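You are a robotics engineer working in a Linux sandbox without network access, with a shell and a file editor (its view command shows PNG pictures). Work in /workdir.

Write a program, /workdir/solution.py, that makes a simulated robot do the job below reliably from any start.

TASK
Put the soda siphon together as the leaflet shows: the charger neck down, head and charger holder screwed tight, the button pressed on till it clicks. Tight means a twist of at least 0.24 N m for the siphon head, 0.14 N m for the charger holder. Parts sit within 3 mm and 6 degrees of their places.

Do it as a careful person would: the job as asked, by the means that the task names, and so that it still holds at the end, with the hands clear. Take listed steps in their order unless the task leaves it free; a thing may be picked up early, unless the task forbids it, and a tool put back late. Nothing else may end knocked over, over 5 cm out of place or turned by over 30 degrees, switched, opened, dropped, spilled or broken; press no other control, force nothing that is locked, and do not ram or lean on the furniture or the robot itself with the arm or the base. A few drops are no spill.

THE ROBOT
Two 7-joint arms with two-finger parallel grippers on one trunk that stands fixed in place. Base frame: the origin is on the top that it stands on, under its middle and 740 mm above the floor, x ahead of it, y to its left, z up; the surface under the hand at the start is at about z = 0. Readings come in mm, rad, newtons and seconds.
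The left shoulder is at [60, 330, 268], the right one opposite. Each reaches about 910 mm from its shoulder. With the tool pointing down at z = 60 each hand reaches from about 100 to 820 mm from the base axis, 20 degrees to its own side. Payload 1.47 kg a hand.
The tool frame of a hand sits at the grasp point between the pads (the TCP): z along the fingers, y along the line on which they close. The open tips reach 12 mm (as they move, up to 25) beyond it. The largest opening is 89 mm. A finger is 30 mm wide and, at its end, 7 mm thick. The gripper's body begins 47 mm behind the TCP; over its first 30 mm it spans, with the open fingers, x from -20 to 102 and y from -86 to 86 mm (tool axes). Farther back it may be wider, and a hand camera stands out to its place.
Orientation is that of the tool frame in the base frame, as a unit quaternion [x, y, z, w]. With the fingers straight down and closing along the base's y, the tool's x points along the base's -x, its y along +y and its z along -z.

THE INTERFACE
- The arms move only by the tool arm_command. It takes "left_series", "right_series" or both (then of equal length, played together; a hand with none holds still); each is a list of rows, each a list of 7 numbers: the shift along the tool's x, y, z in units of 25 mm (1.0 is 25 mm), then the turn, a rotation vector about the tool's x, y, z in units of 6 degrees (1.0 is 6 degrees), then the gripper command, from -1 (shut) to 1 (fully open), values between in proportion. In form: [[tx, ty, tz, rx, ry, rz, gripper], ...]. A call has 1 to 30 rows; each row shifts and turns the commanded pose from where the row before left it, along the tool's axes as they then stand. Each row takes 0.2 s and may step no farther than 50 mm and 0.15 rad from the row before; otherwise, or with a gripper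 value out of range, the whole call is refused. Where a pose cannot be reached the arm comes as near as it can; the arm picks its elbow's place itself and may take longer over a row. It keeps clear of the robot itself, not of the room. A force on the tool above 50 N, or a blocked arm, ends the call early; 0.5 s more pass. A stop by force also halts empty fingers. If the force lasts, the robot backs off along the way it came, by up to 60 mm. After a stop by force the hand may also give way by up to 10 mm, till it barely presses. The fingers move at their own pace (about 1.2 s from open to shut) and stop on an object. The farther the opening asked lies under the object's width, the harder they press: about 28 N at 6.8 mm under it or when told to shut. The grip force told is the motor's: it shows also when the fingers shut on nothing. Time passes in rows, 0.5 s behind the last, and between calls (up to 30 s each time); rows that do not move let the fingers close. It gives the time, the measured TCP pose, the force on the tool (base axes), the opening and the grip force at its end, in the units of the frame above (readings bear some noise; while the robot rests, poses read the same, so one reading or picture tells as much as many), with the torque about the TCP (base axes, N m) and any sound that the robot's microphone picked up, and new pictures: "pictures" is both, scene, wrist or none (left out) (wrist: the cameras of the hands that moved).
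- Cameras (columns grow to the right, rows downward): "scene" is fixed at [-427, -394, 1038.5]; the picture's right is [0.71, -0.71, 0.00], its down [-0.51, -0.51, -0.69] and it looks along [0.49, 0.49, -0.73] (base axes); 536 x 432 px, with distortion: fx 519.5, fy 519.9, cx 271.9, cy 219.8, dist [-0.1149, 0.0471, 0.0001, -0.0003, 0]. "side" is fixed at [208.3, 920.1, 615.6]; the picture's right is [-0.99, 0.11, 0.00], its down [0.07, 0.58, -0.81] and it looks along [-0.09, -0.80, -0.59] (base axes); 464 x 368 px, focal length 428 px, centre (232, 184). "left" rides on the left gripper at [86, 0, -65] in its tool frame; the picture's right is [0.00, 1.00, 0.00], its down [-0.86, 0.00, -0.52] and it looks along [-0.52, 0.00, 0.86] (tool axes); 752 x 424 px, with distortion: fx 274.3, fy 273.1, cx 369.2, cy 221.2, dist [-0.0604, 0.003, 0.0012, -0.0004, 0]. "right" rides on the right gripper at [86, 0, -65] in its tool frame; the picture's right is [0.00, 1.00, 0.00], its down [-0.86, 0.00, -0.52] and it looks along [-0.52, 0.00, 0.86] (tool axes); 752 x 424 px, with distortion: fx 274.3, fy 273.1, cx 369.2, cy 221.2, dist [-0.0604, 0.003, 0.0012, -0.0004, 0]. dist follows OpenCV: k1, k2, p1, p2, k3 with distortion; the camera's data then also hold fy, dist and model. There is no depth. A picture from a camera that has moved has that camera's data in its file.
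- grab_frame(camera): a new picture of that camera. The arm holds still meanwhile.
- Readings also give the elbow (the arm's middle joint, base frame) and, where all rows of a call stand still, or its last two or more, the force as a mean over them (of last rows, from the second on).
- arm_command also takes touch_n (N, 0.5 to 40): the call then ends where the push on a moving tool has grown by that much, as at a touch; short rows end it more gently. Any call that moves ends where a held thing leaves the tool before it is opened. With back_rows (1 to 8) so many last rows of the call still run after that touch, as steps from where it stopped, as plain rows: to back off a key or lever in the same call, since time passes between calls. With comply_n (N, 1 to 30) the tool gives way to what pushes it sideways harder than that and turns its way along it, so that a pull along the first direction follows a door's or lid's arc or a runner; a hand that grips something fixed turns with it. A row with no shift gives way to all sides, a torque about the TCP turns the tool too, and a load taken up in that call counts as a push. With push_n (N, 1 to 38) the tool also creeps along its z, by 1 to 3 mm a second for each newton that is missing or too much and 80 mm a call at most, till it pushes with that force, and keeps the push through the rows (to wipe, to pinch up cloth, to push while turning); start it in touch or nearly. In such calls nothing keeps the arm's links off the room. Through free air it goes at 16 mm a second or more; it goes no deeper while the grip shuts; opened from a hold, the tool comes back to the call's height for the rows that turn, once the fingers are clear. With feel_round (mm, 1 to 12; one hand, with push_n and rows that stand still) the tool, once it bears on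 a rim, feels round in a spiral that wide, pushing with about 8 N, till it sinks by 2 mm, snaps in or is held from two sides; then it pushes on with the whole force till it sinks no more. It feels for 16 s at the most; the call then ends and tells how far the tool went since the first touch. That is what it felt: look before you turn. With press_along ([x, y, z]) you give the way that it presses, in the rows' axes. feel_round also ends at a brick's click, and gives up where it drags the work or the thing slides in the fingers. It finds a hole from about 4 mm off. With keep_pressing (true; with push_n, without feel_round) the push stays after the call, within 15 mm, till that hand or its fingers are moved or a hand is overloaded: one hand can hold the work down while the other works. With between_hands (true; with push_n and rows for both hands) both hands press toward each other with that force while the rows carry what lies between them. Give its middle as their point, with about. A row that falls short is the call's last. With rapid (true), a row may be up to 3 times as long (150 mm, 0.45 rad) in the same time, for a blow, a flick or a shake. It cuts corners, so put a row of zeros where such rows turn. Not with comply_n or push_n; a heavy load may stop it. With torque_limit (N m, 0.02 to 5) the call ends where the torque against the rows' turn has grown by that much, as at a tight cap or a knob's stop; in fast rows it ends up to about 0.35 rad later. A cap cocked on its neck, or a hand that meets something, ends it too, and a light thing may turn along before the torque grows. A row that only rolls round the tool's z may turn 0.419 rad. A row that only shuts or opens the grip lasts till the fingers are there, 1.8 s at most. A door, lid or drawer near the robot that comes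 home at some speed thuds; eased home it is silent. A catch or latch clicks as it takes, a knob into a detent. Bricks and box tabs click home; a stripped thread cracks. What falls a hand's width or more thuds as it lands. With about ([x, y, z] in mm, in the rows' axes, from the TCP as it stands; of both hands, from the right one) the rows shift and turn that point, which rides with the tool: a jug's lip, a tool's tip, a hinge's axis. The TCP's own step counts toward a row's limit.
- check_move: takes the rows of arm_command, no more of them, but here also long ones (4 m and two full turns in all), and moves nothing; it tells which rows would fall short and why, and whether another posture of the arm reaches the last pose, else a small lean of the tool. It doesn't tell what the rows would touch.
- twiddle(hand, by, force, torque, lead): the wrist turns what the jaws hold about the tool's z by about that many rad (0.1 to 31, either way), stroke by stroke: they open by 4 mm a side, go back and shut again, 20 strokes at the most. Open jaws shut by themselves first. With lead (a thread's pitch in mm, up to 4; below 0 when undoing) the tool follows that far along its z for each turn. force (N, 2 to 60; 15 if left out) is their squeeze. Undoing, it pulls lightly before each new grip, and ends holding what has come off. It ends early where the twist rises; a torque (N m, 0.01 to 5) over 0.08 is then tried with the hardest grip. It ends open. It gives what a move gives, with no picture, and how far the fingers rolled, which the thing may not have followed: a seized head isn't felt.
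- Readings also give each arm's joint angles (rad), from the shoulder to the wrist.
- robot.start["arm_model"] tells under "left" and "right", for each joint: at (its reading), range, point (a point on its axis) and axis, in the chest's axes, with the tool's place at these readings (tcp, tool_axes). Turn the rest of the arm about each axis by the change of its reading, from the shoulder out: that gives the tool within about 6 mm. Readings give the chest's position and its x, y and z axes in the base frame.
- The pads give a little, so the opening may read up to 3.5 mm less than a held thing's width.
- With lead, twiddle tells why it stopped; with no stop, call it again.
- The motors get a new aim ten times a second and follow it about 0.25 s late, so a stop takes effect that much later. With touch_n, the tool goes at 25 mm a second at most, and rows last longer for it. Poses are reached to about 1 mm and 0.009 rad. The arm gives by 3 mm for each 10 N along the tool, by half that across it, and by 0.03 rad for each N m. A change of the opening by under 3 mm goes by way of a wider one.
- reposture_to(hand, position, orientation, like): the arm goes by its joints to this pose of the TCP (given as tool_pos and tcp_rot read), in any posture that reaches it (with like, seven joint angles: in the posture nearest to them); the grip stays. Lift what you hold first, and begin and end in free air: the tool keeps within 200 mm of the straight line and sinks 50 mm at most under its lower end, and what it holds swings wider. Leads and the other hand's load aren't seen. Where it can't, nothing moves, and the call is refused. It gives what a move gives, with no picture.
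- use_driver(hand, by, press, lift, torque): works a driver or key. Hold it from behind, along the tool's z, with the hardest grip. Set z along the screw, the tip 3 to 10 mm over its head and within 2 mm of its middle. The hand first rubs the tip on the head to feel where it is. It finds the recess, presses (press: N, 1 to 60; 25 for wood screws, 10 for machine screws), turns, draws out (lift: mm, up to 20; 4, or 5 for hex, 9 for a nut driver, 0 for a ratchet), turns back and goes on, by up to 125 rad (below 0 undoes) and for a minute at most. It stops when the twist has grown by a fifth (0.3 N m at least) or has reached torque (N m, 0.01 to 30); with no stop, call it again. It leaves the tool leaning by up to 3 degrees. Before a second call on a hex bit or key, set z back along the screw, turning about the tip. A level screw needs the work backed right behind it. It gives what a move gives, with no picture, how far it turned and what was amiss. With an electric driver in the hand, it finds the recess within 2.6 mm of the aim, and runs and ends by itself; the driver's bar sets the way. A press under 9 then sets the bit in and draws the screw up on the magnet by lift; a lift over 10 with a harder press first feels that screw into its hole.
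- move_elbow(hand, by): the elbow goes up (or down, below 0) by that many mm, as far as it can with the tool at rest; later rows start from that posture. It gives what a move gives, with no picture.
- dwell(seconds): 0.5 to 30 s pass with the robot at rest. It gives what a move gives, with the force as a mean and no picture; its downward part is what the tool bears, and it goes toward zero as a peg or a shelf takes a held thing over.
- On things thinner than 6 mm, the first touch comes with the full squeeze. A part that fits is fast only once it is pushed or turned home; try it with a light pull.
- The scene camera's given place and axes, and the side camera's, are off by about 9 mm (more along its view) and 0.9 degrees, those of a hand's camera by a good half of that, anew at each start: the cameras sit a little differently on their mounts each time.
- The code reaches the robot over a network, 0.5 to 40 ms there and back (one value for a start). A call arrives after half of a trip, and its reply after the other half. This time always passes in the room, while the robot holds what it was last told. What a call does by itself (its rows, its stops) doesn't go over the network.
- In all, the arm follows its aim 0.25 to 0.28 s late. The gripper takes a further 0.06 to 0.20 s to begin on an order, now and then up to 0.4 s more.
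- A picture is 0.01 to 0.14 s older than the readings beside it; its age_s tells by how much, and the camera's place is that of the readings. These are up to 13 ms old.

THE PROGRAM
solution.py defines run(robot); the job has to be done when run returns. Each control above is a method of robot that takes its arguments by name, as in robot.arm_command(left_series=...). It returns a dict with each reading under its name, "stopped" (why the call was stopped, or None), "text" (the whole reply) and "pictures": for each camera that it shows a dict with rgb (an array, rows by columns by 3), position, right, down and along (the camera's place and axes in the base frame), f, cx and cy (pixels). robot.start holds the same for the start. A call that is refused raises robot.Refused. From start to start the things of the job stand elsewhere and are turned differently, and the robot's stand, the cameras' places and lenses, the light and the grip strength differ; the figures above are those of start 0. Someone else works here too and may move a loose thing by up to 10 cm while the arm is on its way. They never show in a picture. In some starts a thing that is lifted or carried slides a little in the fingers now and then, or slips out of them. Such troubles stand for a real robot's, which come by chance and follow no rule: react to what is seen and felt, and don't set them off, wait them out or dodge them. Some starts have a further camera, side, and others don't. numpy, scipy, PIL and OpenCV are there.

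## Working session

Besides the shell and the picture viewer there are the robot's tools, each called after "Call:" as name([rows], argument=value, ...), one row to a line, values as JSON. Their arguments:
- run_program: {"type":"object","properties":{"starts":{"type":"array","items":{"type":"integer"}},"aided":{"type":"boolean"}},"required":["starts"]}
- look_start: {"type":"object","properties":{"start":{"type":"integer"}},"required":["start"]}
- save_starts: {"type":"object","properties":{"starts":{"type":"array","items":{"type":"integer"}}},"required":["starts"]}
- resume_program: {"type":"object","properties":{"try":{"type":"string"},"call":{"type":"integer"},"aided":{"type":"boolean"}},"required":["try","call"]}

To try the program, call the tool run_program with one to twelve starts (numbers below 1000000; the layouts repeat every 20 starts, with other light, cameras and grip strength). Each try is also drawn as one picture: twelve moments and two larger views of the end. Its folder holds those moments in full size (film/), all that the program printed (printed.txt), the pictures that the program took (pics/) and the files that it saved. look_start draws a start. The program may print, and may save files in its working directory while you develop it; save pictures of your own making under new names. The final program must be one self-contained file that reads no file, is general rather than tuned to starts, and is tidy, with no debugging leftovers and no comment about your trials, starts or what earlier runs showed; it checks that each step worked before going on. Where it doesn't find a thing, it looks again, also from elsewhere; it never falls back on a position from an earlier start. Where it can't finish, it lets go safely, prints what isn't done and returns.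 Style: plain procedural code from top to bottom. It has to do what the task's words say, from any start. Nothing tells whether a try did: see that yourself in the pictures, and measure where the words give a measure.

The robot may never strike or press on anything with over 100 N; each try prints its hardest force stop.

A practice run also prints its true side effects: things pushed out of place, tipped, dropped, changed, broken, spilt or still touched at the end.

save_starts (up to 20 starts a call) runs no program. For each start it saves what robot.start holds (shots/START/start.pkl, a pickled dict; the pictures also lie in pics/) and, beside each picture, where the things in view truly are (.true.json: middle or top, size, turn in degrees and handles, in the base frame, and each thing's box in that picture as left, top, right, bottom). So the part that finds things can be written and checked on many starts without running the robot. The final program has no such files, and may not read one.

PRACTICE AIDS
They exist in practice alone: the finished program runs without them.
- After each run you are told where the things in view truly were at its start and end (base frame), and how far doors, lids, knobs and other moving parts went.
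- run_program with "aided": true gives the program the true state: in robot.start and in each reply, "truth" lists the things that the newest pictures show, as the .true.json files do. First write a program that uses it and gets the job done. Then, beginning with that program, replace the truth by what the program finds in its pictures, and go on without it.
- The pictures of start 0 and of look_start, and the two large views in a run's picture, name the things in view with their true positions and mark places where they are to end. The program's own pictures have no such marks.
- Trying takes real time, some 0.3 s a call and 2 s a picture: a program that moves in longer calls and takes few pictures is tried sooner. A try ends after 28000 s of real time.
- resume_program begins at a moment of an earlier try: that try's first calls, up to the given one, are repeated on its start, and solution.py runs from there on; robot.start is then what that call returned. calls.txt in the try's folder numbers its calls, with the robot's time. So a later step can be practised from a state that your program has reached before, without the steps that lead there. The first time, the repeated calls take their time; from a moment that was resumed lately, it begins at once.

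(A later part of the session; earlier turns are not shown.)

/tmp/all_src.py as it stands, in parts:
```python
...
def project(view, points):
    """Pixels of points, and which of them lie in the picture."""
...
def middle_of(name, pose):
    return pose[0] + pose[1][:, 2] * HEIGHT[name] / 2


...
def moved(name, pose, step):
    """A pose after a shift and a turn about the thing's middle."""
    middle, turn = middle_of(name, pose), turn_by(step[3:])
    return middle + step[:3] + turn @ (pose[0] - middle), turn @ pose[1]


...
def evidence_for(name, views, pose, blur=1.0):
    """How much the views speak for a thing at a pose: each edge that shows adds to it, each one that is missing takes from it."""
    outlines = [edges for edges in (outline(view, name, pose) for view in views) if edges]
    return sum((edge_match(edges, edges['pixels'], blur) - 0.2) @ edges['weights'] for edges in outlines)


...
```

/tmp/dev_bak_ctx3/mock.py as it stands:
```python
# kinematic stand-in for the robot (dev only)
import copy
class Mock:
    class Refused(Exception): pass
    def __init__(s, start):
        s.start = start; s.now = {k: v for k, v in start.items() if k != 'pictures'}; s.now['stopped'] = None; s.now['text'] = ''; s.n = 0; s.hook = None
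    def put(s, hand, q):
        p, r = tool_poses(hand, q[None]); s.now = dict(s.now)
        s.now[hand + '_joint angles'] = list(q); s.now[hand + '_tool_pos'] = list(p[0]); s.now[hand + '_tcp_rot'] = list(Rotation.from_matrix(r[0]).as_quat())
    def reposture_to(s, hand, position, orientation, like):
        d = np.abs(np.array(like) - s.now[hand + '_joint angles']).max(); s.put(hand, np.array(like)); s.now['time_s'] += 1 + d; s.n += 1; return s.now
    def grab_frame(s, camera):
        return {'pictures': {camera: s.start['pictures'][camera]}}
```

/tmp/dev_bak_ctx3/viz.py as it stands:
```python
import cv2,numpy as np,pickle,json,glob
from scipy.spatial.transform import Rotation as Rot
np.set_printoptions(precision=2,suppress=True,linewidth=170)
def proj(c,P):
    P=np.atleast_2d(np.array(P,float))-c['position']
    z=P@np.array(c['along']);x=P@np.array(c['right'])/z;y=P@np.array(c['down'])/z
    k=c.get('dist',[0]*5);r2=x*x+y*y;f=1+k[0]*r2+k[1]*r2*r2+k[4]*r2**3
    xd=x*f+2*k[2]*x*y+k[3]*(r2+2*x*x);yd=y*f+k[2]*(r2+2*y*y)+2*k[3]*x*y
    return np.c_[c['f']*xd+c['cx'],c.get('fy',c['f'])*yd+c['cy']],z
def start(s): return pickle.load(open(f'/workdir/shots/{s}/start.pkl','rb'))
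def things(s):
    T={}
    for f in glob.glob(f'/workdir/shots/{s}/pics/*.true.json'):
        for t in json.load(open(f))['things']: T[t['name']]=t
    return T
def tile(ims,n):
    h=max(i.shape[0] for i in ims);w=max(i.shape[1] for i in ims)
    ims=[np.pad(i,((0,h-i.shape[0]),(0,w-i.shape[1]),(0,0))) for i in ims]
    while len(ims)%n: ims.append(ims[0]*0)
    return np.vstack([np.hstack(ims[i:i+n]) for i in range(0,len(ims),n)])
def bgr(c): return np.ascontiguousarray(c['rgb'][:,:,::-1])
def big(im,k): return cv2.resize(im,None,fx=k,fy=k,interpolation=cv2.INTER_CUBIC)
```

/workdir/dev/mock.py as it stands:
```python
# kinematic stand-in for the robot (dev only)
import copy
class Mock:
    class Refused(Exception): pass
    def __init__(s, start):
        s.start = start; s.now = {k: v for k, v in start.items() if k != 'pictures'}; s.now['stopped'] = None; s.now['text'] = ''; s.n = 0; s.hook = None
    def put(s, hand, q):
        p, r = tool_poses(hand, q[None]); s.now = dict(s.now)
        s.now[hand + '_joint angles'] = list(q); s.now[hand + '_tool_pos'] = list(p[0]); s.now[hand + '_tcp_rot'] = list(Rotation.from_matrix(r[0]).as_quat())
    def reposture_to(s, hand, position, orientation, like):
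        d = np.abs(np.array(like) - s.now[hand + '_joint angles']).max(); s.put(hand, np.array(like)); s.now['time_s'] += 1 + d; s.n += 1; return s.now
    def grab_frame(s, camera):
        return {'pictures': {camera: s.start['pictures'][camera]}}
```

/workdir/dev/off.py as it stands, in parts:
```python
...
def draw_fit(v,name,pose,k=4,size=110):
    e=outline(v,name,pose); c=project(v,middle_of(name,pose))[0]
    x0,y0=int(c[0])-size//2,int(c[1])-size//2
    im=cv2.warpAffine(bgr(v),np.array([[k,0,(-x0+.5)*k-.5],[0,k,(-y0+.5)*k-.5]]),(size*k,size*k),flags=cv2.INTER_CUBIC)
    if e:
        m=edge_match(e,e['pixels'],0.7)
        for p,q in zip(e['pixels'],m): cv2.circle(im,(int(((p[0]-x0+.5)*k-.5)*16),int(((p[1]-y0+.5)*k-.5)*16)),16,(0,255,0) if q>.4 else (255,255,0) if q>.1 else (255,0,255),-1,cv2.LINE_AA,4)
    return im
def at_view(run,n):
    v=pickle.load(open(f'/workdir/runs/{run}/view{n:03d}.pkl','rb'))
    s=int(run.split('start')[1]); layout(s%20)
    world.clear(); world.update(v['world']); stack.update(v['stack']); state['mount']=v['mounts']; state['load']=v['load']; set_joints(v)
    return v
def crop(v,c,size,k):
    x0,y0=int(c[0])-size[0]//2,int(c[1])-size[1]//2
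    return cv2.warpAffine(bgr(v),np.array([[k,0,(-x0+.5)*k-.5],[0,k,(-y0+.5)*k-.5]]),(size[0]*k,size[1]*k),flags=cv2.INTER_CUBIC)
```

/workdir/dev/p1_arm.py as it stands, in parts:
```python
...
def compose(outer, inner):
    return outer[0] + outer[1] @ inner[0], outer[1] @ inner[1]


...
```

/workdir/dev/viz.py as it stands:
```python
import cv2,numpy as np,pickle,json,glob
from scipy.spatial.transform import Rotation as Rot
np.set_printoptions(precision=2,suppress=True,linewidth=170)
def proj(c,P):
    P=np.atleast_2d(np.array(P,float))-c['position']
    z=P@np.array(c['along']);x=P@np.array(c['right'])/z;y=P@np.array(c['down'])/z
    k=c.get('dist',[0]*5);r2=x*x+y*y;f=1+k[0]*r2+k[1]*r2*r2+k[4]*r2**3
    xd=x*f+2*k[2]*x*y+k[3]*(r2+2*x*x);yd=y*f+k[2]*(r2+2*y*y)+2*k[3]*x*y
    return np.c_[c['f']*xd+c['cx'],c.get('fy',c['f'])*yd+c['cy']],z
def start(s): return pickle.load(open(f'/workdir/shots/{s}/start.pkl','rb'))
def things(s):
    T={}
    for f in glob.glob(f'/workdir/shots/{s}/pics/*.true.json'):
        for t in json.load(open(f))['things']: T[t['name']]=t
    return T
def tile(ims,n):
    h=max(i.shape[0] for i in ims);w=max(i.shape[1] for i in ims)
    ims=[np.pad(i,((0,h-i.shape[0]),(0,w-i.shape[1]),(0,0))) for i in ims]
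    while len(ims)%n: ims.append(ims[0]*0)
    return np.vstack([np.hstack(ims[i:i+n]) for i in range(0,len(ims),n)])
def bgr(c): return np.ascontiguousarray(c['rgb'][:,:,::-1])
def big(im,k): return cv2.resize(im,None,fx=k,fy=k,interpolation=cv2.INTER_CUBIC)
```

Call:
run_program(starts=[22,31,33,35,39,23,29,37], aided=true)

```text
start 22: the program ran to its end; ended at 829 s after 523 calls; force stops 0; side effects: none; picture: runs/026_start22/film.png
truly, at the start (base frame, mm): siphon bottle middle [228.0, 177.0, 70.0], turned -151.0 degrees; level tube middle [172.0, 333.0, 21.0], turned -21.0 degrees; riser tube middle [374.0, 468.0, 74.0], turned -155.0 degrees; gasket ring middle [91.0, 88.0, 4.0], turned 73.0 degrees; gas charger middle [444.0, 305.0, 32.0], turned -38.0 degrees; siphon head middle [-111.0, -77.0, 35.0], turned -78.0 degrees; push button middle [135.0, 219.0, 8.0], turned 85.0 degrees; charger holder middle [-121.0, 245.0, 36.0], turned 143.0 degrees; tube holder middle [374.0, 468.0, 38.0], turned -155.0 degrees; soda siphon leaflet middle [467.0, 40.0, 133.0], turned -147.0 degrees
truly, at the end (base frame, mm): siphon bottle middle [233.0, 215.0, 70.0], turned -57.0 degrees; level tube middle [233.0, 215.0, 129.0], turned -6.0 degrees; riser tube middle [232.0, 214.0, 97.0], turned -41.0 degrees; gasket ring middle [232.0, 215.0, 156.0], turned -132.0 degrees; gas charger middle [233.0, 214.0, 206.0], turned 118.0 degrees; siphon head middle [256.0, 230.0, 163.0], turned 34.0 degrees; push button middle [267.0, 237.0, 182.0], turned 100.0 degrees; charger holder middle [233.0, 215.0, 210.0], turned -121.0 degrees; tube holder middle [374.0, 468.0, 38.0], turned -155.0 degrees
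r 35.7 24.8 [-0.6 -0.6  0.2]
[697]   turned 5.40 of 5.40 z 245.5 [-1.   0.4  9.4] T 0.04
[706]   shut on holder 35.4 24.8 [-0.1 -0.1  0.1]
[712]   turned 5.39 of 5.40 z 243.3 [0.4 1.7 9.2] T -0.03
[721]   shut on holder 35.8 24.4 [-0.7  0.3  0.5]
[726]   call left [233.7 214.  241.2] F [-0.5 -0.2  1.4] Tz -0.04 w 35.7 24.6 stopped in row 16 (left hand): the torque grew by the amount asked; the commanded pose is  
[726]   turned 3.80 of 5.40 z 241.2 [-0.5 -0.2  1.4] T -0.04
[735]   above bottle [233.53 214.6    0.  ] 0.72 off truth [-0.47  0.6   0.  ] true tilt 0 head off truth [-0.41  0.57  0.  ] yaw 0 true tilt 0
[735]   seated holder [233.78 214.27 174.38] 0.73 off truth [-0.22  0.27  0.38] true tilt 0 
[743] plan_hold right right rating 17 [-0.68 -0.71  2.22  2.79  0.31 -1.03 -2.53] tool z [ 0.46  0.8  -0.39]
[761]   shut on bottle 59.6 24.9 [ 1.  -2.8  0.6]
[763]   above bottle [232.96 214.66   0.  ] 0.69 off truth [-0.04 -0.34  0.  ] true tilt 0 head off truth [-0.24  0.04  0.  ] yaw 0 true tilt 0
[763]   seated holder [233.11 214.41 173.61] 0.68 off truth [ 0.11 -0.59 -0.39] true tilt 0 
[773]   shut on holder 36.0 25.0 [0.7 0.6 1.3]
[776]   turned 0.05 of 0.05 z 235.9 [-1.2  0.3  6. ] T 0.14
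[778]   turned 0.05 of 0.05 z 235.8 [-0.5  0.5  6.1] T 0.21
[779]   turned 0.05 of 0.05 z 235.8 [-0.6 -0.4  3.6] T 0.17
[781]   turned 0.06 of 0.05 z 235.7 [-0.6  0.9  6.9] T 0.19
[782]   turned 0.05 of 0.05 z 235.5 [-0.7  1.2  5.7] T 0.18
[784]   turned 0.05 of 0.05 z 235.3 [-1.1  1.3  5.4] T 0.16
[785]   turned 0.05 of 0.05 z 235.1 [-0.5  1.2  7.4] T 0.17
[787]   turned 0.06 of 0.05 z 234.7 [0.5 0.6 4.8] T 0.06
[788]   turned 0.04 of 0.05 z 234.5 [0.5 0.  6.4] T 0.18
[790]   turned 0.05 of 0.05 z 234.5 [0.8 1.1 6.3] T 0.25
[791]   turned 0.00 of 0.00 z 234.5 [-1.   0.7  6.6] T 0.22
[793]   turned 0.05 of 0.05 z 234.5 [ 0.2 -0.3  5.1] T 0.21
[803]   above bottle [233.3  215.02   0.  ] 0.71 off truth [0.3  0.02 0.  ] true tilt 0 head off truth [0.1  0.39 0.  ] yaw 0 true tilt 0
[803]   seated holder [233.45 214.77 173.75] 0.70 off truth [ 0.45 -0.23 -0.25] true tilt 0 
The holder is screwed on with 0.23 N m.
[810] plan_looking left rating 36 [ 0.51 -0.85  0.    2.42  0.    1.57 -2.63] tool z [ 0.  0. -1.]
[825]   look bottle [232.82 215.2    0.  ] 0.69 off truth [-0.18  0.2   0.  ] true tilt 0 head off truth [-0.38  0.57  0.  ] yaw 0 true tilt 0
[825]   seated button [266.56 238.22 173.39] 0.66 off truth [-0.44  1.22 -0.61] true tilt 0 
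The siphon is assembled.

start 31: the simulator could not run this start; take another

start 33: the program ran to its end; ended at 666 s after 389 calls; force stops 0; side effects: none; picture: runs/026_start33/film.png
truly, at the start (base frame, mm): siphon bottle middle [249.0, 425.0, 70.0], turned -12.0 degrees; level tube middle [280.0, 286.0, 21.0], turned 6.0 degrees; riser tube middle [471.0, 448.0, 74.0], turned -135.0 degrees; gasket ring middle [153.0, -25.0, 4.0], turned 13.0 degrees; gas charger middle [545.0, 580.0, 32.0], turned 166.0 degrees; siphon head middle [-121.0, 133.0, 35.0], turned 123.0 degrees; push button middle [118.0, 78.0, 8.0], turned 127.0 degrees; charger holder middle [131.0, 178.0, 36.0], turned -64.0 degrees; soda siphon leaflet middle [477.0, 4.0, 133.0], turned -152.0 degrees; tube holder middle [471.0, 448.0, 38.0], turned -135.0 degrees
truly, at the end (base frame, mm): siphon bottle middle [262.0, 431.0, 70.0], turned 80.0 degrees; level tube middle [262.0, 431.0, 129.0], turned 156.0 degrees; riser tube middle [262.0, 431.0, 97.0], turned -102.0 degrees; gasket ring middle [262.0, 431.0, 156.0], turned -175.0 degrees; gas charger middle [262.0, 432.0, 206.0], turned 163.0 degrees; siphon head middle [237.0, 444.0, 163.0], turned 153.0 degrees; push button middle [225.0, 450.0, 182.0], turned 165.0 degrees; charger holder middle [262.0, 431.0, 210.0], turned -47.0 degrees
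[0.94 0.18 0.  ] yaw -0 true tilt 0
[507]   seated holder [255.84 428.35 187.41] 0.80 off truth [-0.16 -0.65  1.41] true tilt 0 
[517]   shut on holder 35.9 25.2 [-0.4  0.4  0.1]
[523]   turned 5.39 of 5.40 z 249.9 [-2.3  1.5  9.4] T 0.04
[532]   shut on holder 35.3 24.8 [-0.5  0.4 -0.1]
[538]   turned 5.39 of 5.40 z 247.5 [-1.5  1.1  8.4] T 0.03
[546]   shut on holder 35.3 25.2 [-0.7 -0.2  0.2]
[552]   turned 5.39 of 5.40 z 246.4 [-0.2  1.2  8.8] T 0.05
[561]   shut on holder 35.4 25.1 [ 0.3  0.7 -0.1]
[568]   turned 5.39 of 5.40 z 243.4 [-1.  -0.9 10.2] T 0.04
[576]   shut on holder 36.0 24.8 [0.5 0.1 0.4]
[582]   call left [260.8 431.1 240.9] F [-1.  -0.5  1.1] Tz -0.04 w 36.0 24.6 stopped in row 19 (left hand): the torque grew by the amount asked; the commanded pose is  
[582]   turned 4.45 of 5.40 z 240.9 [-1.  -0.5  1.1] T -0.04
[590]   above bottle [261.3  430.21   0.  ] 0.69 off truth [0.3  0.21 0.  ] true tilt 0 head off truth [0.59 0.27 0.  ] yaw -0 true tilt 0
[590]   seated holder [261.25 430.15 175.27] 0.76 off truth [0.25 0.15 1.27] true tilt 0 
[598] plan_hold right right rating 20 [0.85 0.8  0.2  1.51 1.44 0.87 0.96] tool z [-0.46  0.8  -0.39]
[607]   shut on bottle 59.5 24.8 [0.4 0.2 1.3]
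[610]   above bottle [262.57 430.72   0.  ] 0.64 off truth [ 0.57 -0.28  0.  ] true tilt 0 head off truth [1.06 0.2  0.  ] yaw 0 true tilt 0
[610]   seated holder [262.37 430.76 175.32] 0.70 off truth [ 0.37 -0.24  1.32] true tilt 0 
[622]   shut on holder 35.0 25.2 [-0.2  0.   0.4]
[625]   turned 0.04 of 0.05 z 237.0 [-0.7  0.1  5.8] T 0.14
[627]   turned 0.05 of 0.05 z 237.0 [-0.7 -1.6  7.5] T 0.21
[628]   turned 0.05 of 0.05 z 236.9 [-0.8  0.2  5.2] T 0.21
[630]   turned 0.05 of 0.05 z 236.9 [-1.9 -1.   8.5] T 0.2
[631]   turned 0.05 of 0.05 z 236.9 [-0.8 -0.5  4.9] T 0.22
[633]   turned 0.05 of 0.05 z 236.8 [-0.6 -1.1  5.8] T 0.35
[642]   above bottle [262.08 431.06   0.  ] 0.70 off truth [0.08 0.06 0.  ] true tilt 0 head off truth [ 0.58 -0.46  0.  ] yaw -1 true tilt 0
[642]   seated holder [262.05 431.13 175.57] 0.75 off truth [0.05 0.13 1.57] true tilt 0 
The holder is screwed on with 0.26 N m.
[652] plan_looking left rating 36 [-0.56 -0.81  0.    2.4   0.    1.55 -2.31] tool z [ 0.  0. -1.]
[663]   look bottle [261.38 431.95   0.  ] 0.65 off truth [-0.62  0.95  0.  ] true tilt 0 head off truth [-0.12  0.43  0.  ] yaw 1 true tilt 0
[663]   seated button [224.59 450.15 173.69] 0.65 off truth [-0.41  0.15 -0.31] true tilt 0 
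The siphon is assembled.

start 35: the program ran to its end; ended at 1344 s after 1082 calls; force stops 0; side effects: none; picture: runs/026_start35/film.png
truly, at the start (base frame, mm): siphon bottle middle [331.0, 156.0, 70.0], turned 136.0 degrees; level tube middle [294.0, 284.0, 21.0], turned -82.0 degrees; riser tube middle [311.0, 471.0, 74.0], turned -140.0 degrees; gasket ring middle [229.0, -26.0, 4.0], turned 98.0 degrees; gas charger middle [250.0, 204.0, 32.0], turned 64.0 degrees; siphon head middle [-66.0, -126.0, 35.0], turned 77.0 degrees; push button middle [228.0, 324.0, 8.0], turned 90.0 degrees; charger holder middle [175.0, 111.0, 36.0], turned -156.0 degrees; tube holder middle [311.0, 471.0, 38.0], turned -140.0 degrees; soda siphon leaflet middle [518.0, 59.0, 133.0], turned -128.0 degrees
truly, at the end (base frame, mm): siphon bottle middle [334.0, 162.0, 70.0], turned 41.0 degrees; level tube middle [334.0, 162.0, 129.0], turned 142.0 degrees; gasket ring middle [333.0, 163.0, 156.0], turned 60.0 degrees; gas charger middle [250.0, 204.0, 32.0], turned 64.0 degrees; siphon head middle [336.0, 134.0, 163.0], turned -86.0 degrees; push button middle [187.0, -90.0, 9.0], turned 0.0 degrees; charger holder middle [175.0, 111.0, 36.0], turned -156.0 degrees; tube holder middle [311.0, 471.0, 38.0], turned -140.0 degrees
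.4  1.1] Tz 0.02 w 15.1 27.4 stopped in row 5 (left hand): the force on the tool changed by as much as was asked; the c 
[1285]   lowered button short 9.2 aside [-0.32  1.97] [-1.   0.4  1.1] 
Trouble: the button does not go in.
[1286] ^
[1289] plan_placing button left rating 29 [ 0.65 -0.61 -0.    2.56 -0.01  1.2  -0.05] tool z [ 0.  0. -1.]
[1293]   look bottle [333.8  161.79   0.  ] 0.68 off truth [-0.2  -0.21  0.  ] true tilt 0 head off truth [ 0.23  0.33 -0.  ] yaw 1 true tilt 0
[1293]   load button slid [-0.02  0.14 -0.04] swung -0.0 0.22 off truth [ 0.41 -0.16  0.87] true tilt 90 | before off truth [ 0.51 -0.07  0.83] true tilt 90
[1299]   call left [337.8 118.7 209.6] F [-1.  -0.4  0.7] Tz 0.0 w 15.1 27.8 stopped in row 6 (left hand): the force on the tool changed by as much as was asked; the c 
[1299]   lowered button short 8.9 aside [-0.46 -0.81] [-1.  -0.4  0.7] 
[1304]   call left [339.9 120.1 210.2] F [ 0.2 -0.1  1.4] Tz 0.01 w 15.1 28.1 stopped in row 5 (left hand): the force on the tool changed by as much as was asked; the c 
[1304]   lowered button short 9.5 aside [1.6  0.82] [ 0.2 -0.1  1.4] 
[1309]   call left [337.4 120.2 209.9] F [-1.  -1.   1.1] Tz -0.01 w 15.1 28.0 stopped in row 6 (left hand): the force on the tool changed by as much as was asked; the c 
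[1309]   lowered button short 9.2 aside [-0.95  0.93] [-1.  -1.   1.1] 
[1314]   call left [338.7 116.5 209.6] F [-0.1  1.2  1.3] Tz 0.02 w 15.1 28.1 stopped in row 4 (left hand): the force on the tool changed by as much as was asked; the c 
[1314]   lowered button short 8.9 aside [ 0.21 -2.83] [-0.1  1.2  1.3] 
[1319]   call left [339.9 120.6 210.4] F [-0.9  0.8  1.2] Tz -0.01 w 15.1 27.8 stopped in row 4 (left hand): the force on the tool changed by as much as was asked; the c 
[1319]   lowered button short 9.7 aside [1.58 1.27] [-0.9  0.8  1.2] 
[1322]   call left [335.7 118.5 209.8] F [-0.7  0.5  0.9] Tz -0.04 w 15.1 27.3 stopped in row 5 (left hand): the force on the tool changed by as much as was asked; the c 
[1322]   lowered button short 9.1 aside [-2.79 -0.83] [-0.7  0.5  0.9] 
Trouble: the button does not go in.
[1323] ^
Stopped, because too much went wrong with the button. Not done: button, charger, holder.
[1326] plan_laying left left rating 36 [ 1.28  0.1  -0.    2.34 -0.    0.7  -1.86] tool z [ 0.  0. -1.]
[1334]   call left [183.8 -89.5  27.5] F [1.5 0.5 0.1] Tz 0.0 w 15.1 27.4 stopped in row 8 (left hand): the force on the tool changed by as much as was asked; the c

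start 39: the program ran to its end; ended at 448 s after 242 calls; force stops 0; side effects: none; picture: runs/026_start39/film.png
truly, at the start (base frame, mm): siphon bottle middle [103.0, 232.0, 70.0], turned -156.0 degrees; level tube middle [241.0, 501.0, 21.0], turned 93.0 degrees; riser tube middle [455.0, 434.0, 74.0], turned -136.0 degrees; gasket ring middle [175.0, 151.0, 4.0], turned -96.0 degrees; gas charger middle [493.0, 276.0, 32.0], turned 136.0 degrees; siphon head middle [160.0, -36.0, 35.0], turned 25.0 degrees; push button middle [295.0, 280.0, 8.0], turned 30.0 degrees; charger holder middle [-135.0, 71.0, 36.0], turned 82.0 degrees; tube holder middle [455.0, 434.0, 38.0], turned -136.0 degrees
truly, at the end (base frame, mm): siphon bottle middle [287.0, 109.0, 70.0], turned -117.0 degrees; level tube middle [288.0, 109.0, 129.0], turned -167.0 degrees; riser tube middle [288.0, 110.0, 97.0], turned -128.0 degrees; gasket ring middle [288.0, 109.0, 156.0], turned 64.0 degrees; gas charger middle [493.0, 276.0, 32.0], turned 136.0 degrees; siphon head middle [48.0, -61.0, 18.0], turned -153.0 degrees; push button middle [295.0, 280.0, 8.0], turned 30.0 degrees; charger holder middle [-135.0, 71.0, 36.0], turned 82.0 degrees
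d [134.65 -47.99   0.  ] 0.72 off truth [-0.43 -0.37  0.  ] yaw 1 true tilt 0 
[311]   shut on head 26.3 28.2 [0.2 0.3 0.4]
[313] plan_placing head left rating 36 [ 0.78 -0.69  0.    2.52  0.    1.31  0.07] tool z [ 0.  0. -1.]
[316]   call left [238.3  91.8 278.2] F [ 0.1 -0.1 -0.2] Tz 0.01 w 0.2 21.1  ['heard: thud']
Trouble: the head left the fingers.
[316] ^
[316]   call left [238.4  91.6 278. ] F [0.7 0.2 0.1] Tz 0.06 w 0.2 23.1 stopped in row 1 (left hand): the held thing left the tool; the commanded pose is now the  
While drawing back, the left hand was stopped on its way.
[350] found head [ 99.34 124.62  25.3 ] 0.55 off [ 1.99 35.49 46.3 ]
[350] plan_fetching head right rating 23 [ 1.36  0.12 -0.1   2.31  0.64  0.93  0.91] tool z [-0.48  0.05 -0.88]
[388]   look head [ 98.2  123.72  25.3 ] 0.78 off truth [ 0.85 34.59 46.3 ] yaw 0 true tilt 90 
[394]   shut on head 69.3 27.5 [-0.4  0.   0.1]
[396] plan_laying right right rating 21 [ 1.26 -0.2   0.    2.54 -0.    0.8  -1.88] tool z [ 0.  0. -1.]
[407]   call right [172.5  23.1  78. ] F [-0.4 -0.4 -0.9] Tz -0.01 w 0.0 7.6 stopped in row 3 (right hand): the held thing left the tool; the commanded pose is now the 
Trouble: the head left the fingers.
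[407] ^
[448] found head [ 85.82 -80.7   25.3 ] 0.57 off [ 13.32 -32.18  46.3 ]
Trouble: the arms found no way there.
[448] ^
Trouble: the arms found no way there.
[448] ^
Trouble: the arms found no way there.
[448] ^
Trouble: the arms found no way there.
[448] ^
Trouble: the arms found no way there.
[448] ^
Trouble: the arms found no way there.
[448] ^
Trouble: the arms found no way there.
[448] ^
Trouble: the arms found no way there.
[448] ^
Trouble: the arms found no way there.
[448] ^
Trouble: the arms found no way there.
[448] ^
Trouble: the arms found no way there.
[448] ^
Trouble: the arms found no way there.
[448] ^
Trouble: the arms found no way there.
[448] ^
Trouble: the arms found no way there.
[448] ^
Trouble: the arms found no way there.
[448] ^
Trouble: the arms found no way there.
[448] ^
Trouble: the arms found no way there.
[448] ^
Trouble: the arms found no way there.
[448] ^
Trouble: the arms found no way there.
[448] ^
Trouble: the arms found no way there.
[448] ^
Trouble: the arms found no way there.
[448] ^
Trouble: the arms found no way there.
[448] ^
Trouble: the arms found no way there.
[448] ^
Trouble: the arms found no way there.
[448] ^
Stopped, because too much went wrong with the head. Not done: head, button, charger, holder.

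start 23: the program ran to its end; ended at 770 s after 468 calls; force stops 0; side effects: none; picture: runs/026_start23/film.png
truly, at the start (base frame, mm): siphon bottle middle [283.0, -324.0, 70.0], turned -170.0 degrees; level tube middle [147.0, -112.0, 21.0], turned 42.0 degrees; riser tube middle [187.0, 161.0, 74.0], turned -92.0 degrees; gasket ring middle [233.0, -230.0, 4.0], turned 110.0 degrees; gas charger middle [11.0, 122.0, 32.0], turned -91.0 degrees; siphon head middle [178.0, -361.0, 35.0], turned -75.0 degrees; push button middle [264.0, -126.0, 8.0], turned 26.0 degrees; charger holder middle [95.0, -513.0, 36.0], turned -93.0 degrees; soda siphon leaflet middle [518.0, -237.0, 133.0], turned -69.0 degrees
truly, at the end (base frame, mm): siphon bottle middle [369.0, 122.0, 70.0], turned 121.0 degrees; level tube middle [368.0, 121.0, 129.0], turned -86.0 degrees; riser tube middle [368.0, 122.0, 97.0], turned 159.0 degrees; gasket ring middle [368.0, 122.0, 156.0], turned -80.0 degrees; gas charger middle [369.0, 122.0, 206.0], turned -146.0 degrees; siphon head middle [344.0, 133.0, 163.0], turned 156.0 degrees; push button middle [331.0, 138.0, 182.0], turned 173.0 degrees; charger holder middle [369.0, 122.0, 210.0], turned -6.0 degrees
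 off truth [1.1  0.79 0.  ] yaw 0 true tilt 0
[598]   seated holder [368.75 114.32 186.94] 0.78 off truth [0.75 0.32 0.94] true tilt 0 
[611]   shut on holder 36.0 27.6 [-1.8  0.3  0. ]
[617]   turned 5.39 of 5.40 z 249.8 [-2.7 -0.3  9.6] T -0.02
[627]   shut on holder 35.6 27.9 [0.2 0.3 0. ]
[633]   turned 5.39 of 5.40 z 247.4 [-2.  -1.9  9.2] T 0.0
[642]   shut on holder 35.4 27.8 [-0.2 -0.4 -0.2]
[649]   turned 5.39 of 5.40 z 246.3 [-1.4 -0.4  8.9] T 0.07
[658]   shut on holder 35.5 27.8 [ 0.1 -0.1 -0.1]
[664]   turned 5.40 of 5.40 z 242.7 [-0.8 -1.3  9.9] T 0.03
[673]   shut on holder 35.7 28.0 [0.9 0.  0. ]
[679]   call right [367.4 121.8 241.7] F [-0.1  0.1  0.9] Tz -0.01 w 35.7 28.1 stopped in row 18 (right hand): the torque grew by the amount asked; the commanded pose is 
[679]   turned 4.25 of 5.40 z 241.7 [-0.1  0.1  0.9] T -0.01
[687]   above bottle [369.77 122.22   0.  ] 0.71 off truth [0.77 0.22 0.  ] true tilt 0 head off truth [0.65 0.41 0.  ] yaw 1 true tilt 0
[687]   seated holder [369.93 122.35 174.88] 0.75 off truth [0.93 0.35 0.88] true tilt 0 
[694] plan_hold left left rating 22 [ 0.2   0.92 -0.06  1.19  0.49  2.12  0.41] tool z [-0.89 -0.24 -0.39]
[710]   shut on bottle 59.9 27.9 [-0.4 -0.2 -0.1]
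[712]   above bottle [369.69 122.62   0.  ] 0.68 off truth [0.69 0.62 0.  ] true tilt 0 head off truth [0.56 0.8  0.  ] yaw 1 true tilt 0
[712]   seated holder [369.6  122.67 174.3 ] 0.74 off truth [0.6  0.67 0.3 ] true tilt 0 
[722]   shut on holder 35.6 28.1 [-0.4  1.   0.2]
[726]   turned 0.05 of 0.05 z 236.9 [-0.9  0.2  5.7] T 0.16
[727]   turned 0.05 of 0.05 z 236.9 [-0.8 -1.1  5.5] T 0.19
[729]   turned 0.05 of 0.05 z 237.0 [-1.4 -2.3  6.9] T 0.15
[730]   turned 0.05 of 0.05 z 237.0 [-1.2 -1.1  5.9] T 0.23
[732]   turned 0.05 of 0.05 z 236.9 [-0.6 -1.   5.5] T 0.23
[733]   turned 0.05 of 0.05 z 236.9 [-0.9 -1.8  6.3] T 0.36
[744]   above bottle [369.45 122.56   0.  ] 0.71 off truth [0.45 0.56 0.  ] true tilt 0 head off truth [0.33 0.74 0.  ] yaw 1 true tilt 0
[744]   seated holder [369.41 122.48 174.72] 0.74 off truth [0.41 0.48 0.72] true tilt 0 
The holder is screwed on with 0.27 N m.
[753] plan_looking left rating 36 [ 0.55 -0.28  0.    2.03  0.    1.39 -2.59] tool z [ 0.  0. -1.]
[765]   look bottle [369.56 121.79   0.  ] 0.67 off truth [ 0.56 -0.21  0.  ] true tilt 0 head off truth [ 0.44 -0.02  0.  ] yaw 1 true tilt 0
[765]   seated button [331.47 138.07 174.56] 0.71 off truth [0.47 0.07 0.56] true tilt 0 
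The siphon is assembled.

start 29: the program ran to its end; ended at 760 s after 435 calls; force stops 0; side effects: none; picture: runs/026_start29/film.png
truly, at the start (base frame, mm): siphon bottle middle [267.0, 303.0, 70.0], turned -160.0 degrees; level tube middle [411.0, 537.0, 21.0], turned 158.0 degrees; riser tube middle [516.0, 389.0, 74.0], turned -106.0 degrees; gasket ring middle [168.0, 255.0, 4.0], turned -145.0 degrees; gas charger middle [317.0, 444.0, 32.0], turned 157.0 degrees; siphon head middle [78.0, -147.0, 35.0], turned 20.0 degrees; push button middle [387.0, 177.0, 8.0], turned -91.0 degrees; charger holder middle [63.0, 128.0, 36.0], turned 136.0 degrees; soda siphon leaflet middle [511.0, 21.0, 133.0], turned -127.0 degrees; tube holder middle [516.0, 389.0, 38.0], turned -106.0 degrees
truly, at the end (base frame, mm): siphon bottle middle [287.0, 304.0, 70.0], turned 92.0 degrees; level tube middle [287.0, 304.0, 129.0], turned 110.0 degrees; riser tube middle [286.0, 304.0, 97.0], turned 26.0 degrees; gasket ring middle [286.0, 304.0, 156.0], turned -174.0 degrees; gas charger middle [287.0, 304.0, 206.0], turned -59.0 degrees; siphon head middle [273.0, 328.0, 163.0], turned 121.0 degrees; push button middle [266.0, 340.0, 182.0], turned 15.0 degrees; charger holder middle [287.0, 304.0, 210.0], turned 161.0 degrees
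 [ 0.   0.9 11.8] T 0.02
[602]   shut on holder 35.8 28.1 [0.8 0.4 0.4]
[608]   turned 5.39 of 5.40 z 247.0 [-1.7  1.3 10. ] T 0.03
[617]   shut on holder 35.8 27.7 [-0.7 -0.1 -1. ]
[623]   turned 5.39 of 5.40 z 245.3 [-1.4 -0.3  8.7] T 0.04
[632]   shut on holder 35.3 28.1 [-0.4  0.6  0.4]
[638]   turned 5.39 of 5.40 z 242.8 [-0.5  2.  10.3] T 0.08
[646]   shut on holder 35.1 27.7 [0.7 0.5 0.1]
[653]   call left [283.1 306.  242. ] F [-0.5 -0.7  0.2] Tz 0.0 w 35.1 27.8 stopped in row 20 (left hand): the torque grew by the amount asked; the commanded pose is  
[653]   turned 4.65 of 5.40 z 242.0 [-0.5 -0.7  0.2] T 0.0
[661]   above bottle [283.81 304.38   0.  ] 0.75 off truth [1.81 0.38 0.  ] true tilt 0 head off truth [ 1.77 -0.17  0.  ] yaw 39 true tilt 0
[661]   seated holder [284.06 304.29 174.41] 0.77 off truth [2.06 0.29 0.41] true tilt 0 
[675]   shut on holder 35.3 27.9 [ 0.5 -0.4  0.8]
[679]   turned 3.48 of 3.48 z 241.2 [ 0.4 -0.4  2.5] T 0.07
[686]   above bottle [287.38 302.94   0.  ] 0.70 off truth [ 1.38 -0.06  0.  ] true tilt 0 head off truth [1.81 0.26 0.  ] yaw 0 true tilt 0
[686]   seated holder [287.41 302.9  174.46] 0.73 off truth [ 1.41 -0.1   0.46] true tilt 0 
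[695] plan_hold right right rating 19 [ 0.83  0.55 -0.03  1.89  1.52  1.11  0.77] tool z [-0.46  0.8  -0.39]
[705]   shut on bottle 59.6 27.8 [ 0.  -0.7  0. ]
[707]   above bottle [288.44 304.36   0.  ] 0.67 off truth [1.44 0.36 0.  ] true tilt 0 head off truth [ 1.27 -0.07  0.  ] yaw 0 true tilt 0
[707]   seated holder [288.5  304.37 174.74] 0.70 off truth [1.5  0.37 0.74] true tilt 0 
[720]   shut on holder 36.1 28.0 [ 0.2 -0.8  0.3]
[722]   turned 0.05 of 0.05 z 237.6 [-2.7 -0.9  6.7] T 0.17
[724]   turned 0.05 of 0.05 z 237.6 [-1.7  0.   7.4] T 0.2
[726]   turned 0.05 of 0.05 z 237.6 [-2.3 -0.4  7.5] T 0.23
[727]   turned 0.05 of 0.05 z 237.5 [-2.3 -1.2  5.8] T 0.24
[736]   above bottle [288.43 304.88   0.  ] 0.70 off truth [1.43 0.88 0.  ] true tilt 0 head off truth [1.27 0.45 0.  ] yaw 0 true tilt 0
[736]   seated holder [288.69 304.86 174.45] 0.71 off truth [1.69 0.86 0.45] true tilt 0 
The holder is screwed on with 0.22 N m.
[744] plan_looking left rating 36 [ 0.02 -0.78  0.    2.39  0.    1.53 -2.42] tool z [ 0.  0. -1.]
[756]   look bottle [288.71 305.8    0.  ] 0.70 off truth [1.71 1.8  0.  ] true tilt 0 head off truth [1.55 1.37 0.  ] yaw 1 true tilt 0
[756]   seated button [267.1  340.66 174.01] 0.69 off truth [1.1  0.66 0.01] true tilt 0 
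The siphon is assembled.

start 37: the program ran to its end; ended at 1728 s after 1236 calls; force stops 0; side effects: none; picture: runs/026_start37/film.png
truly, at the start (base frame, mm): siphon bottle middle [157.0, 64.0, 70.0], turned 125.0 degrees; level tube middle [188.0, 151.0, 21.0], turned -48.0 degrees; riser tube middle [334.0, 353.0, 74.0], turned -78.0 degrees; gas charger middle [210.0, 249.0, 32.0], turned 96.0 degrees; siphon head middle [335.0, -378.0, 35.0], turned -85.0 degrees; push button middle [107.0, -160.0, 8.0], turned 29.0 degrees; charger holder middle [13.0, -246.0, 36.0], turned 61.0 degrees; tube holder middle [334.0, 353.0, 38.0], turned -78.0 degrees; soda siphon leaflet middle [502.0, -14.0, 133.0], turned -100.0 degrees
truly, at the end (base frame, mm): siphon bottle middle [144.0, 45.0, 70.0], turned -146.0 degrees; level tube middle [143.0, 44.0, 129.0], turned -162.0 degrees; gas charger middle [210.0, 249.0, 32.0], turned 96.0 degrees; siphon head middle [120.0, 31.0, 163.0], turned -150.0 degrees; push button middle [241.0, -97.0, 9.0], turned -175.0 degrees; charger holder middle [13.0, -246.0, 36.0], turned 61.0 degrees
.68] [ 0.4 -0.3  0.6] 
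[1670]   call left [116.5   1.5 198.7] F [ 0.  -0.9  1.3] Tz 0.04 w 14.7 28.7 stopped in row 6 (left hand): the force on the tool changed by as much as was asked; the c 
[1670]   lowered button short -4.5 aside [-0.89  0.01] [ 0.  -0.9  1.3] 
[1672]   call left [116.2   1.3 198.5] F [ 0.  -0.5  1.5] Tz 0.01 w 14.7 27.6 stopped in row 5 (left hand): the force on the tool changed by as much as was asked; the c 
[1679]   call left [118.5   0.7 198. ] F [-0.1 -0.4 -0.3] Tz 0.04 w 14.7 27.8 stopped in row 6 (left hand): the force on the tool changed by as much as was asked; the c 
[1679]   lowered button short -5.3 aside [ 1.3  -0.98] [-0.1 -0.4 -0.3] 
[1680]   call left [118.4  -0.1 197.3] F [ 0.4 -0.1  1.5] Tz -0.01 w 14.7 28.3 stopped in row 5 (left hand): the force on the tool changed by as much as was asked; the c 
[1686]   call left [116.8   2.2 198.7] F [ 0.  -0.5 -0.2] Tz -0.01 w 14.7 28.2 stopped in row 6 (left hand): the force on the tool changed by as much as was asked; the c 
[1686]   lowered button short -4.5 aside [-0.37  0.69] [ 0.  -0.5 -0.2] 
[1688]   call left [116.6   1.4 198.4] F [-0.4  0.1  1.6] Tz -0.04 w 14.7 27.4 stopped in row 5 (left hand): the force on the tool changed by as much as was asked; the c 
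[1695]   call left [118.1   0.2 197.5] F [0.1 0.1 0.8] Tz 0.01 w 14.7 27.6 stopped in row 6 (left hand): the force on the tool changed by as much as was asked; the c 
[1695]   lowered button short -5.7 aside [ 0.93 -1.31] [0.1 0.1 0.8] 
[1697]   call left [118.1   0.5 197.3] F [-0.5 -0.4  0. ] Tz 0.03 w 14.7 27.9 stopped in row 5 (left hand): the force on the tool changed by as much as was asked; the c 
[1704]   call left [118.5   3.2 198.4] F [ 0.4 -0.3  1.5] Tz -0.02 w 14.7 27.7 stopped in row 5 (left hand): the force on the tool changed by as much as was asked; the c 
[1704]   lowered button short -4.7 aside [1.36 1.82] [ 0.4 -0.3  1.5] 
[1706]   call left [117.6   2.6 197.9] F [-0.4 -1.2  1.3] Tz -0.01 w 14.7 28.4 stopped in row 5 (left hand): the force on the tool changed by as much as was asked; the c 
Trouble: the button does not go in.
[1707] ^
Stopped, because too much went wrong with the button. Not done: button, charger, holder.
[1710] plan_laying left left rating 35 [ 1.21  0.13  0.02  2.3  -0.23  0.67 -1.73] tool z [ 0.15  0.   -0.99]
[1720]   call left [234.3 -95.9  27.2] F [-1.1 -0.5  0.1] Tz -0.01 w 14.7 27.9 stopped in row 8 (left hand): the force on the tool changed by as much as was asked; the c
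```

```bash
cd /workdir; ls runs/026_start31 | tr '\n' ' '; tail -20 runs/026_start31/printed.txt | cut -c1-250; for s in 35 37; do echo == $s; sed -n '/head is screwed/,$p' runs/026_start$s/printed.txt | head -28 | cut -c1-200; done
```

```text
pics printed.txt solution.py view001.pkl view002.pkl view003.pkl view004.pkl view005.pkl view006.pkl view007.pkl view008.pkl view009.pkl view010.pkl view011.pkl view012.pkl view013.pkl view014.pkl view015.pkl view016.pkl view017.pkl view018.pkl view019.pkl view020.pkl view021.pkl view022.pkl view023.pkl view024.pkl view025.pkl [184] ^
Trouble: the arms found no way there.
[184] ^
Trouble: the arms found no way there.
[184] ^
Trouble: the arms found no way there.
[184] ^
Trouble: the arms found no way there.
[184] ^
Trouble: the arms found no way there.
[184] ^
Trouble: the arms found no way there.
[184] ^
Trouble: the arms found no way there.
[184] ^
Trouble: the arms found no way there.
[184] ^
Trouble: the arms found no way there.
[184] ^
Stopped, because too much went wrong with the head. Not done: head, button, charger, holder.
== 35
The head is screwed on with 0.38 N m.
[390] plan_fetching button right rating 26 [1.24 1.11 0.03 0.68 0.17 1.51 0.88] tool z [-0.23 -0.08 -0.97]
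[404]   look button [228.02 324.37   0.  ] 0.75 off truth [0.02 0.37 0.  ] true tilt 0 
[410]   shut on button 18.6 28.2 [-1.   0.8  0.7]
[412] plan_placing button right rating 36 [ 1.04  0.26  0.    1.61 -0.09  1.5  -0.33] tool z [-0.04 -0.25 -0.97]
[422]   look bottle [334.8  163.45   0.  ] 0.69 off truth [ 0.8  -0.55  0.  ] true tilt 0 head off truth [ 0.72  0.01 -0.  ] yaw -0 true tilt 0
[422]   load button slid [ -4.19   0.76 -14.79] swung 179.0 0.49 off truth [ 0.38  0.12 14.48] true tilt 0 | before off truth [-0.13  0.62 -0.89] true tilt 0
Trouble: the button sits badly in the fingers.
[422] ^
[422] plan_laying right right rating 33 [ 2.09  0.65 -0.95  2.04  0.18  1.65  2.65] tool z [-0.14 -0.8  -0.58]
[473] found button [190.76 -87.87   0.  ] 0.72 off [-0.24 -0.87  2.  ]
[473] plan_fetching button left rating 36 [ 1.27  0.1  -0.    2.34 -0.    0.71 -1.87] tool z [ 0.  0. -1.]
[486]   look button [191.35 -87.57   0.  ] 0.49 off truth [ 0.35 -0.57  2.  ] true tilt 89 
[492]   shut on button 15.2 28.5 [0.2 0.6 0.5]
[495] plan_placing button left rating 36 [ 0.68 -0.33  0.07  2.35  0.03  1.13  2.13] tool z [-0.  0. -1.]
[501]   look bottle [334.06 163.26   0.  ] 0.75 off truth [ 0.06 -0.74  0.  ] true tilt 0 head off truth [-0.02 -0.17 -0.  ] yaw 0 true tilt 0
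[501]   load button slid [0.33 0.   0.32] swung 0.2 0.22 off truth [ 0.98  2.53 -0.51] true tilt 90 | before off truth [ 0.92  2.2  -0.2 ] true tilt 90
[507]   call left [337.6 122.7 210.1] F [0.  0.7 0.2] Tz -0.02 w 15.2 28.1 stopped in row 5 (left hand): the force on the tool changed by as much as was asked; the c 
[507]   lowered button short 8.1 aside [0.37 0.04] [0.  0.7 0.2] 
[512]   call left [336.  121.9 210.2] F [ 0.6 -0.1  0.5] Tz 0.02 w 15.2 27.8 stopped in row 5 (left hand): the force on the tool changed by as much as was asked; the c 
[512]   lowered button short 8.2 aside [-1.13 -0.97] [ 0.6 -0.1  0.5] 
[517]   call left [338.4 124.2 209.9] F [0.1 0.7 0.4] Tz 0.01 w 15.2 28.1 stopped in row 6 (left hand): the force on the tool changed by as much as was asked; the c 
[517]   lowered button short 7.9 aside [1.05 1.51] [0.1 0.7 0.4] 
[522]   call left [336.2 121.9 209.9] F [ 0.2 -0.7  0.3] Tz -0.03 w 15.2 28.1 stopped in row 6 (left hand): the force on the tool changed by as much as was asked; the c 
[522]   lowered button short 7.9 aside [-1.11 -0.84] [ 0.2 -0.7  0.3] 
[527]   call left [338.1 121.  209.9] F [0.3 0.  0.5] Tz 0.0 w 15.2 28.1 stopped in row 6 (left hand): the force on the tool changed by as much as was asked; the c 
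[527]   lowered button short 7.9 aside [ 0.79 -1.74] [0.3 0.  0.5] 
[533]   call left [337.3 124.6 209.9] F [-0.4  0.2  1.9] Tz 0.02 w 15.2 27.9 stopped in row 6 (left hand): the force on the tool changed by as much as was asked; the c 
== 37
The head is screwed on with 0.39 N m.
[452] plan_fetching button left rating 32 [ 1.41  0.23 -0.01  2.16  0.37  0.74  1.47] tool z [-0.23 -0.08 -0.97]
[463]   look button [ 105.83 -160.14    0.  ] 0.78 off truth [-1.17 -0.14  0.  ] true tilt 0 
[469]   shut on button 18.6 27.5 [-0.2 -0.4  0.8]
[471] plan_placing button left rating 36 [ 1.31 -0.6   0.01  2.59  0.13  0.94  2.65] tool z [-0.04 -0.24 -0.97]
[474]   look bottle [159.89  55.8    0.  ] 0.67 off truth [-0.11 -0.2   0.  ] true tilt 0 head off truth [-0.42 -0.57  0.  ] yaw 0 true tilt 0
[474]   load button slid [ -3.79  -0.23 -14.85] swung 179.5 0.32 off truth [-0.58  0.1  14.73] true tilt 0 | before off truth [-0.37  0.   -0.6 ] true tilt 0
Trouble: the button sits badly in the fingers.
[474] ^
[474] plan_laying left left rating 33 [ 0.82  0.34 -0.11  2.19  1.1   1.18 -2.49] tool z [-0.62 -0.52 -0.58]
[526] found button [254.79 -98.43   0.  ] 0.70 off [-1.21 -1.43  1.  ]
[526] plan_fetching button left rating 36 [ 1.14  0.19 -0.    2.21  0.    0.74 -2.  ] tool z [ 0.  0. -1.]
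[538]   look button [254.26 -97.91   0.  ] 0.51 off truth [-1.74 -0.91  1.  ] true tilt 86 
[544]   shut on button 21.8 28.1 [-0.8  0.8  0.3]
[547] plan_placing button left rating 36 [ 1.37 -0.4   0.06  2.41  0.02  1.14  2.46] tool z [ 0.  0. -1.]
[554]   look bottle [159.66  55.95   0.  ] 0.79 off truth [-0.34 -0.05  0.  ] true tilt 0 head off truth [-0.65 -0.42  0.  ] yaw 0 true tilt 0
[554]   load button slid [-2.21  0.72 -1.51] swung -0.5 0.25 off truth [-0.19 -0.8   3.  ] true tilt 88 | before off truth [0.28 1.48 1.5 ] true tilt 88
[560]   call left [133.6  23.2 211. ] F [-0.1 -0.2  0.8] Tz 0.0 w 21.8 28.2 stopped in row 5 (left hand): the force on the tool changed by as much as was asked; the c 
[560]   lowered button short 8.6 aside [-0.07 -0.31] [-0.1 -0.2  0.8] 
[565]   call left [132.7  23.4 211.1] F [0.1 0.6 1.1] Tz 0.02 w 21.8 28.2 stopped in row 6 (left hand): the force on the tool changed by as much as was asked; the c 
[565]   lowered button short 8.7 aside [-0.97 -0.11] [0.1 0.6 1.1] 
[570]   call left [134.7  23.3 210.9] F [-0.1  1.6  1.2] Tz 0.03 w 21.8 27.6 stopped in row 6 (left hand): the force on the tool changed by as much as was asked; the c 
[570]   lowered button short 8.5 aside [ 1.03 -0.21] [-0.1  1.6  1.2] 
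[574]   call left [133.3  25.1 211.1] F [-0.7 -0.7  0.1] Tz 0.0 w 21.8 27.8 stopped in row 6 (left hand): the force on the tool changed by as much as was asked; the c 
[574]   lowered button short 8.7 aside [-0.36  1.47] [-0.7 -0.7  0.1] 
[578]   call left [131.9  21.9 211. ] F [-0.2  0.9  1.4] Tz 0.0 w 21.8 27.7 stopped in row 5 (left hand): the force on the tool changed by as much as was asked; the c 
[578]   lowered button short 8.6 aside [-1.66 -1.68] [-0.2  0.9  1.4] 
[581]   call left [135.9  23.3 210.7] F [1.  1.7 1. ] Tz -0.02 w 21.8 27.4 stopped in row 6 (left hand): the force on the tool changed by as much as was asked; the c 
```

```bash
cd /workdir; cat > /tmp/t57.py <<'E'
import sys; sys.path.insert(0,'/workdir/dev')
exec(open('/workdir/dev/off.py').read())
ims=[]
for run in ('026_start35','026_start37','026_start33','026_start22'):
    for f in sorted(glob.glob(f'/workdir/runs/{run}/view*.pkl')):
        v=pickle.load(open(f,'rb'))
        if v.get('held') and v['held'][0]=='button':
            v=at_view(run,v['n']); pose=compose(v['tool'],v['held'][1]); rot=v['tool'][1]
            fl=moved('button',pose,np.concatenate([np.zeros(3), math.pi * rot[:, 1]]))
            print(run,v['n'],evidence_for('button',[v],pose),evidence_for('button',[v],fl))
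            c=project(v,middle_of('button',pose))[0]
            ims+= [np.vstack([crop(v,c,(110,110),4),draw_fit(v,'button',pose),draw_fit(v,'button',fl)])]; break
cv2.imwrite('/workdir/v/a.png',np.hstack(ims))
E
python /tmp/t57.py
```

```text
026_start35 34 11.556696625089511 21.049128121571425
026_start37 37 8.83015220162127 24.065876302047407
026_start33 34 13.718456599671985 18.58158777039724
026_start22 37 15.672638326507277 17.74587072268212
```

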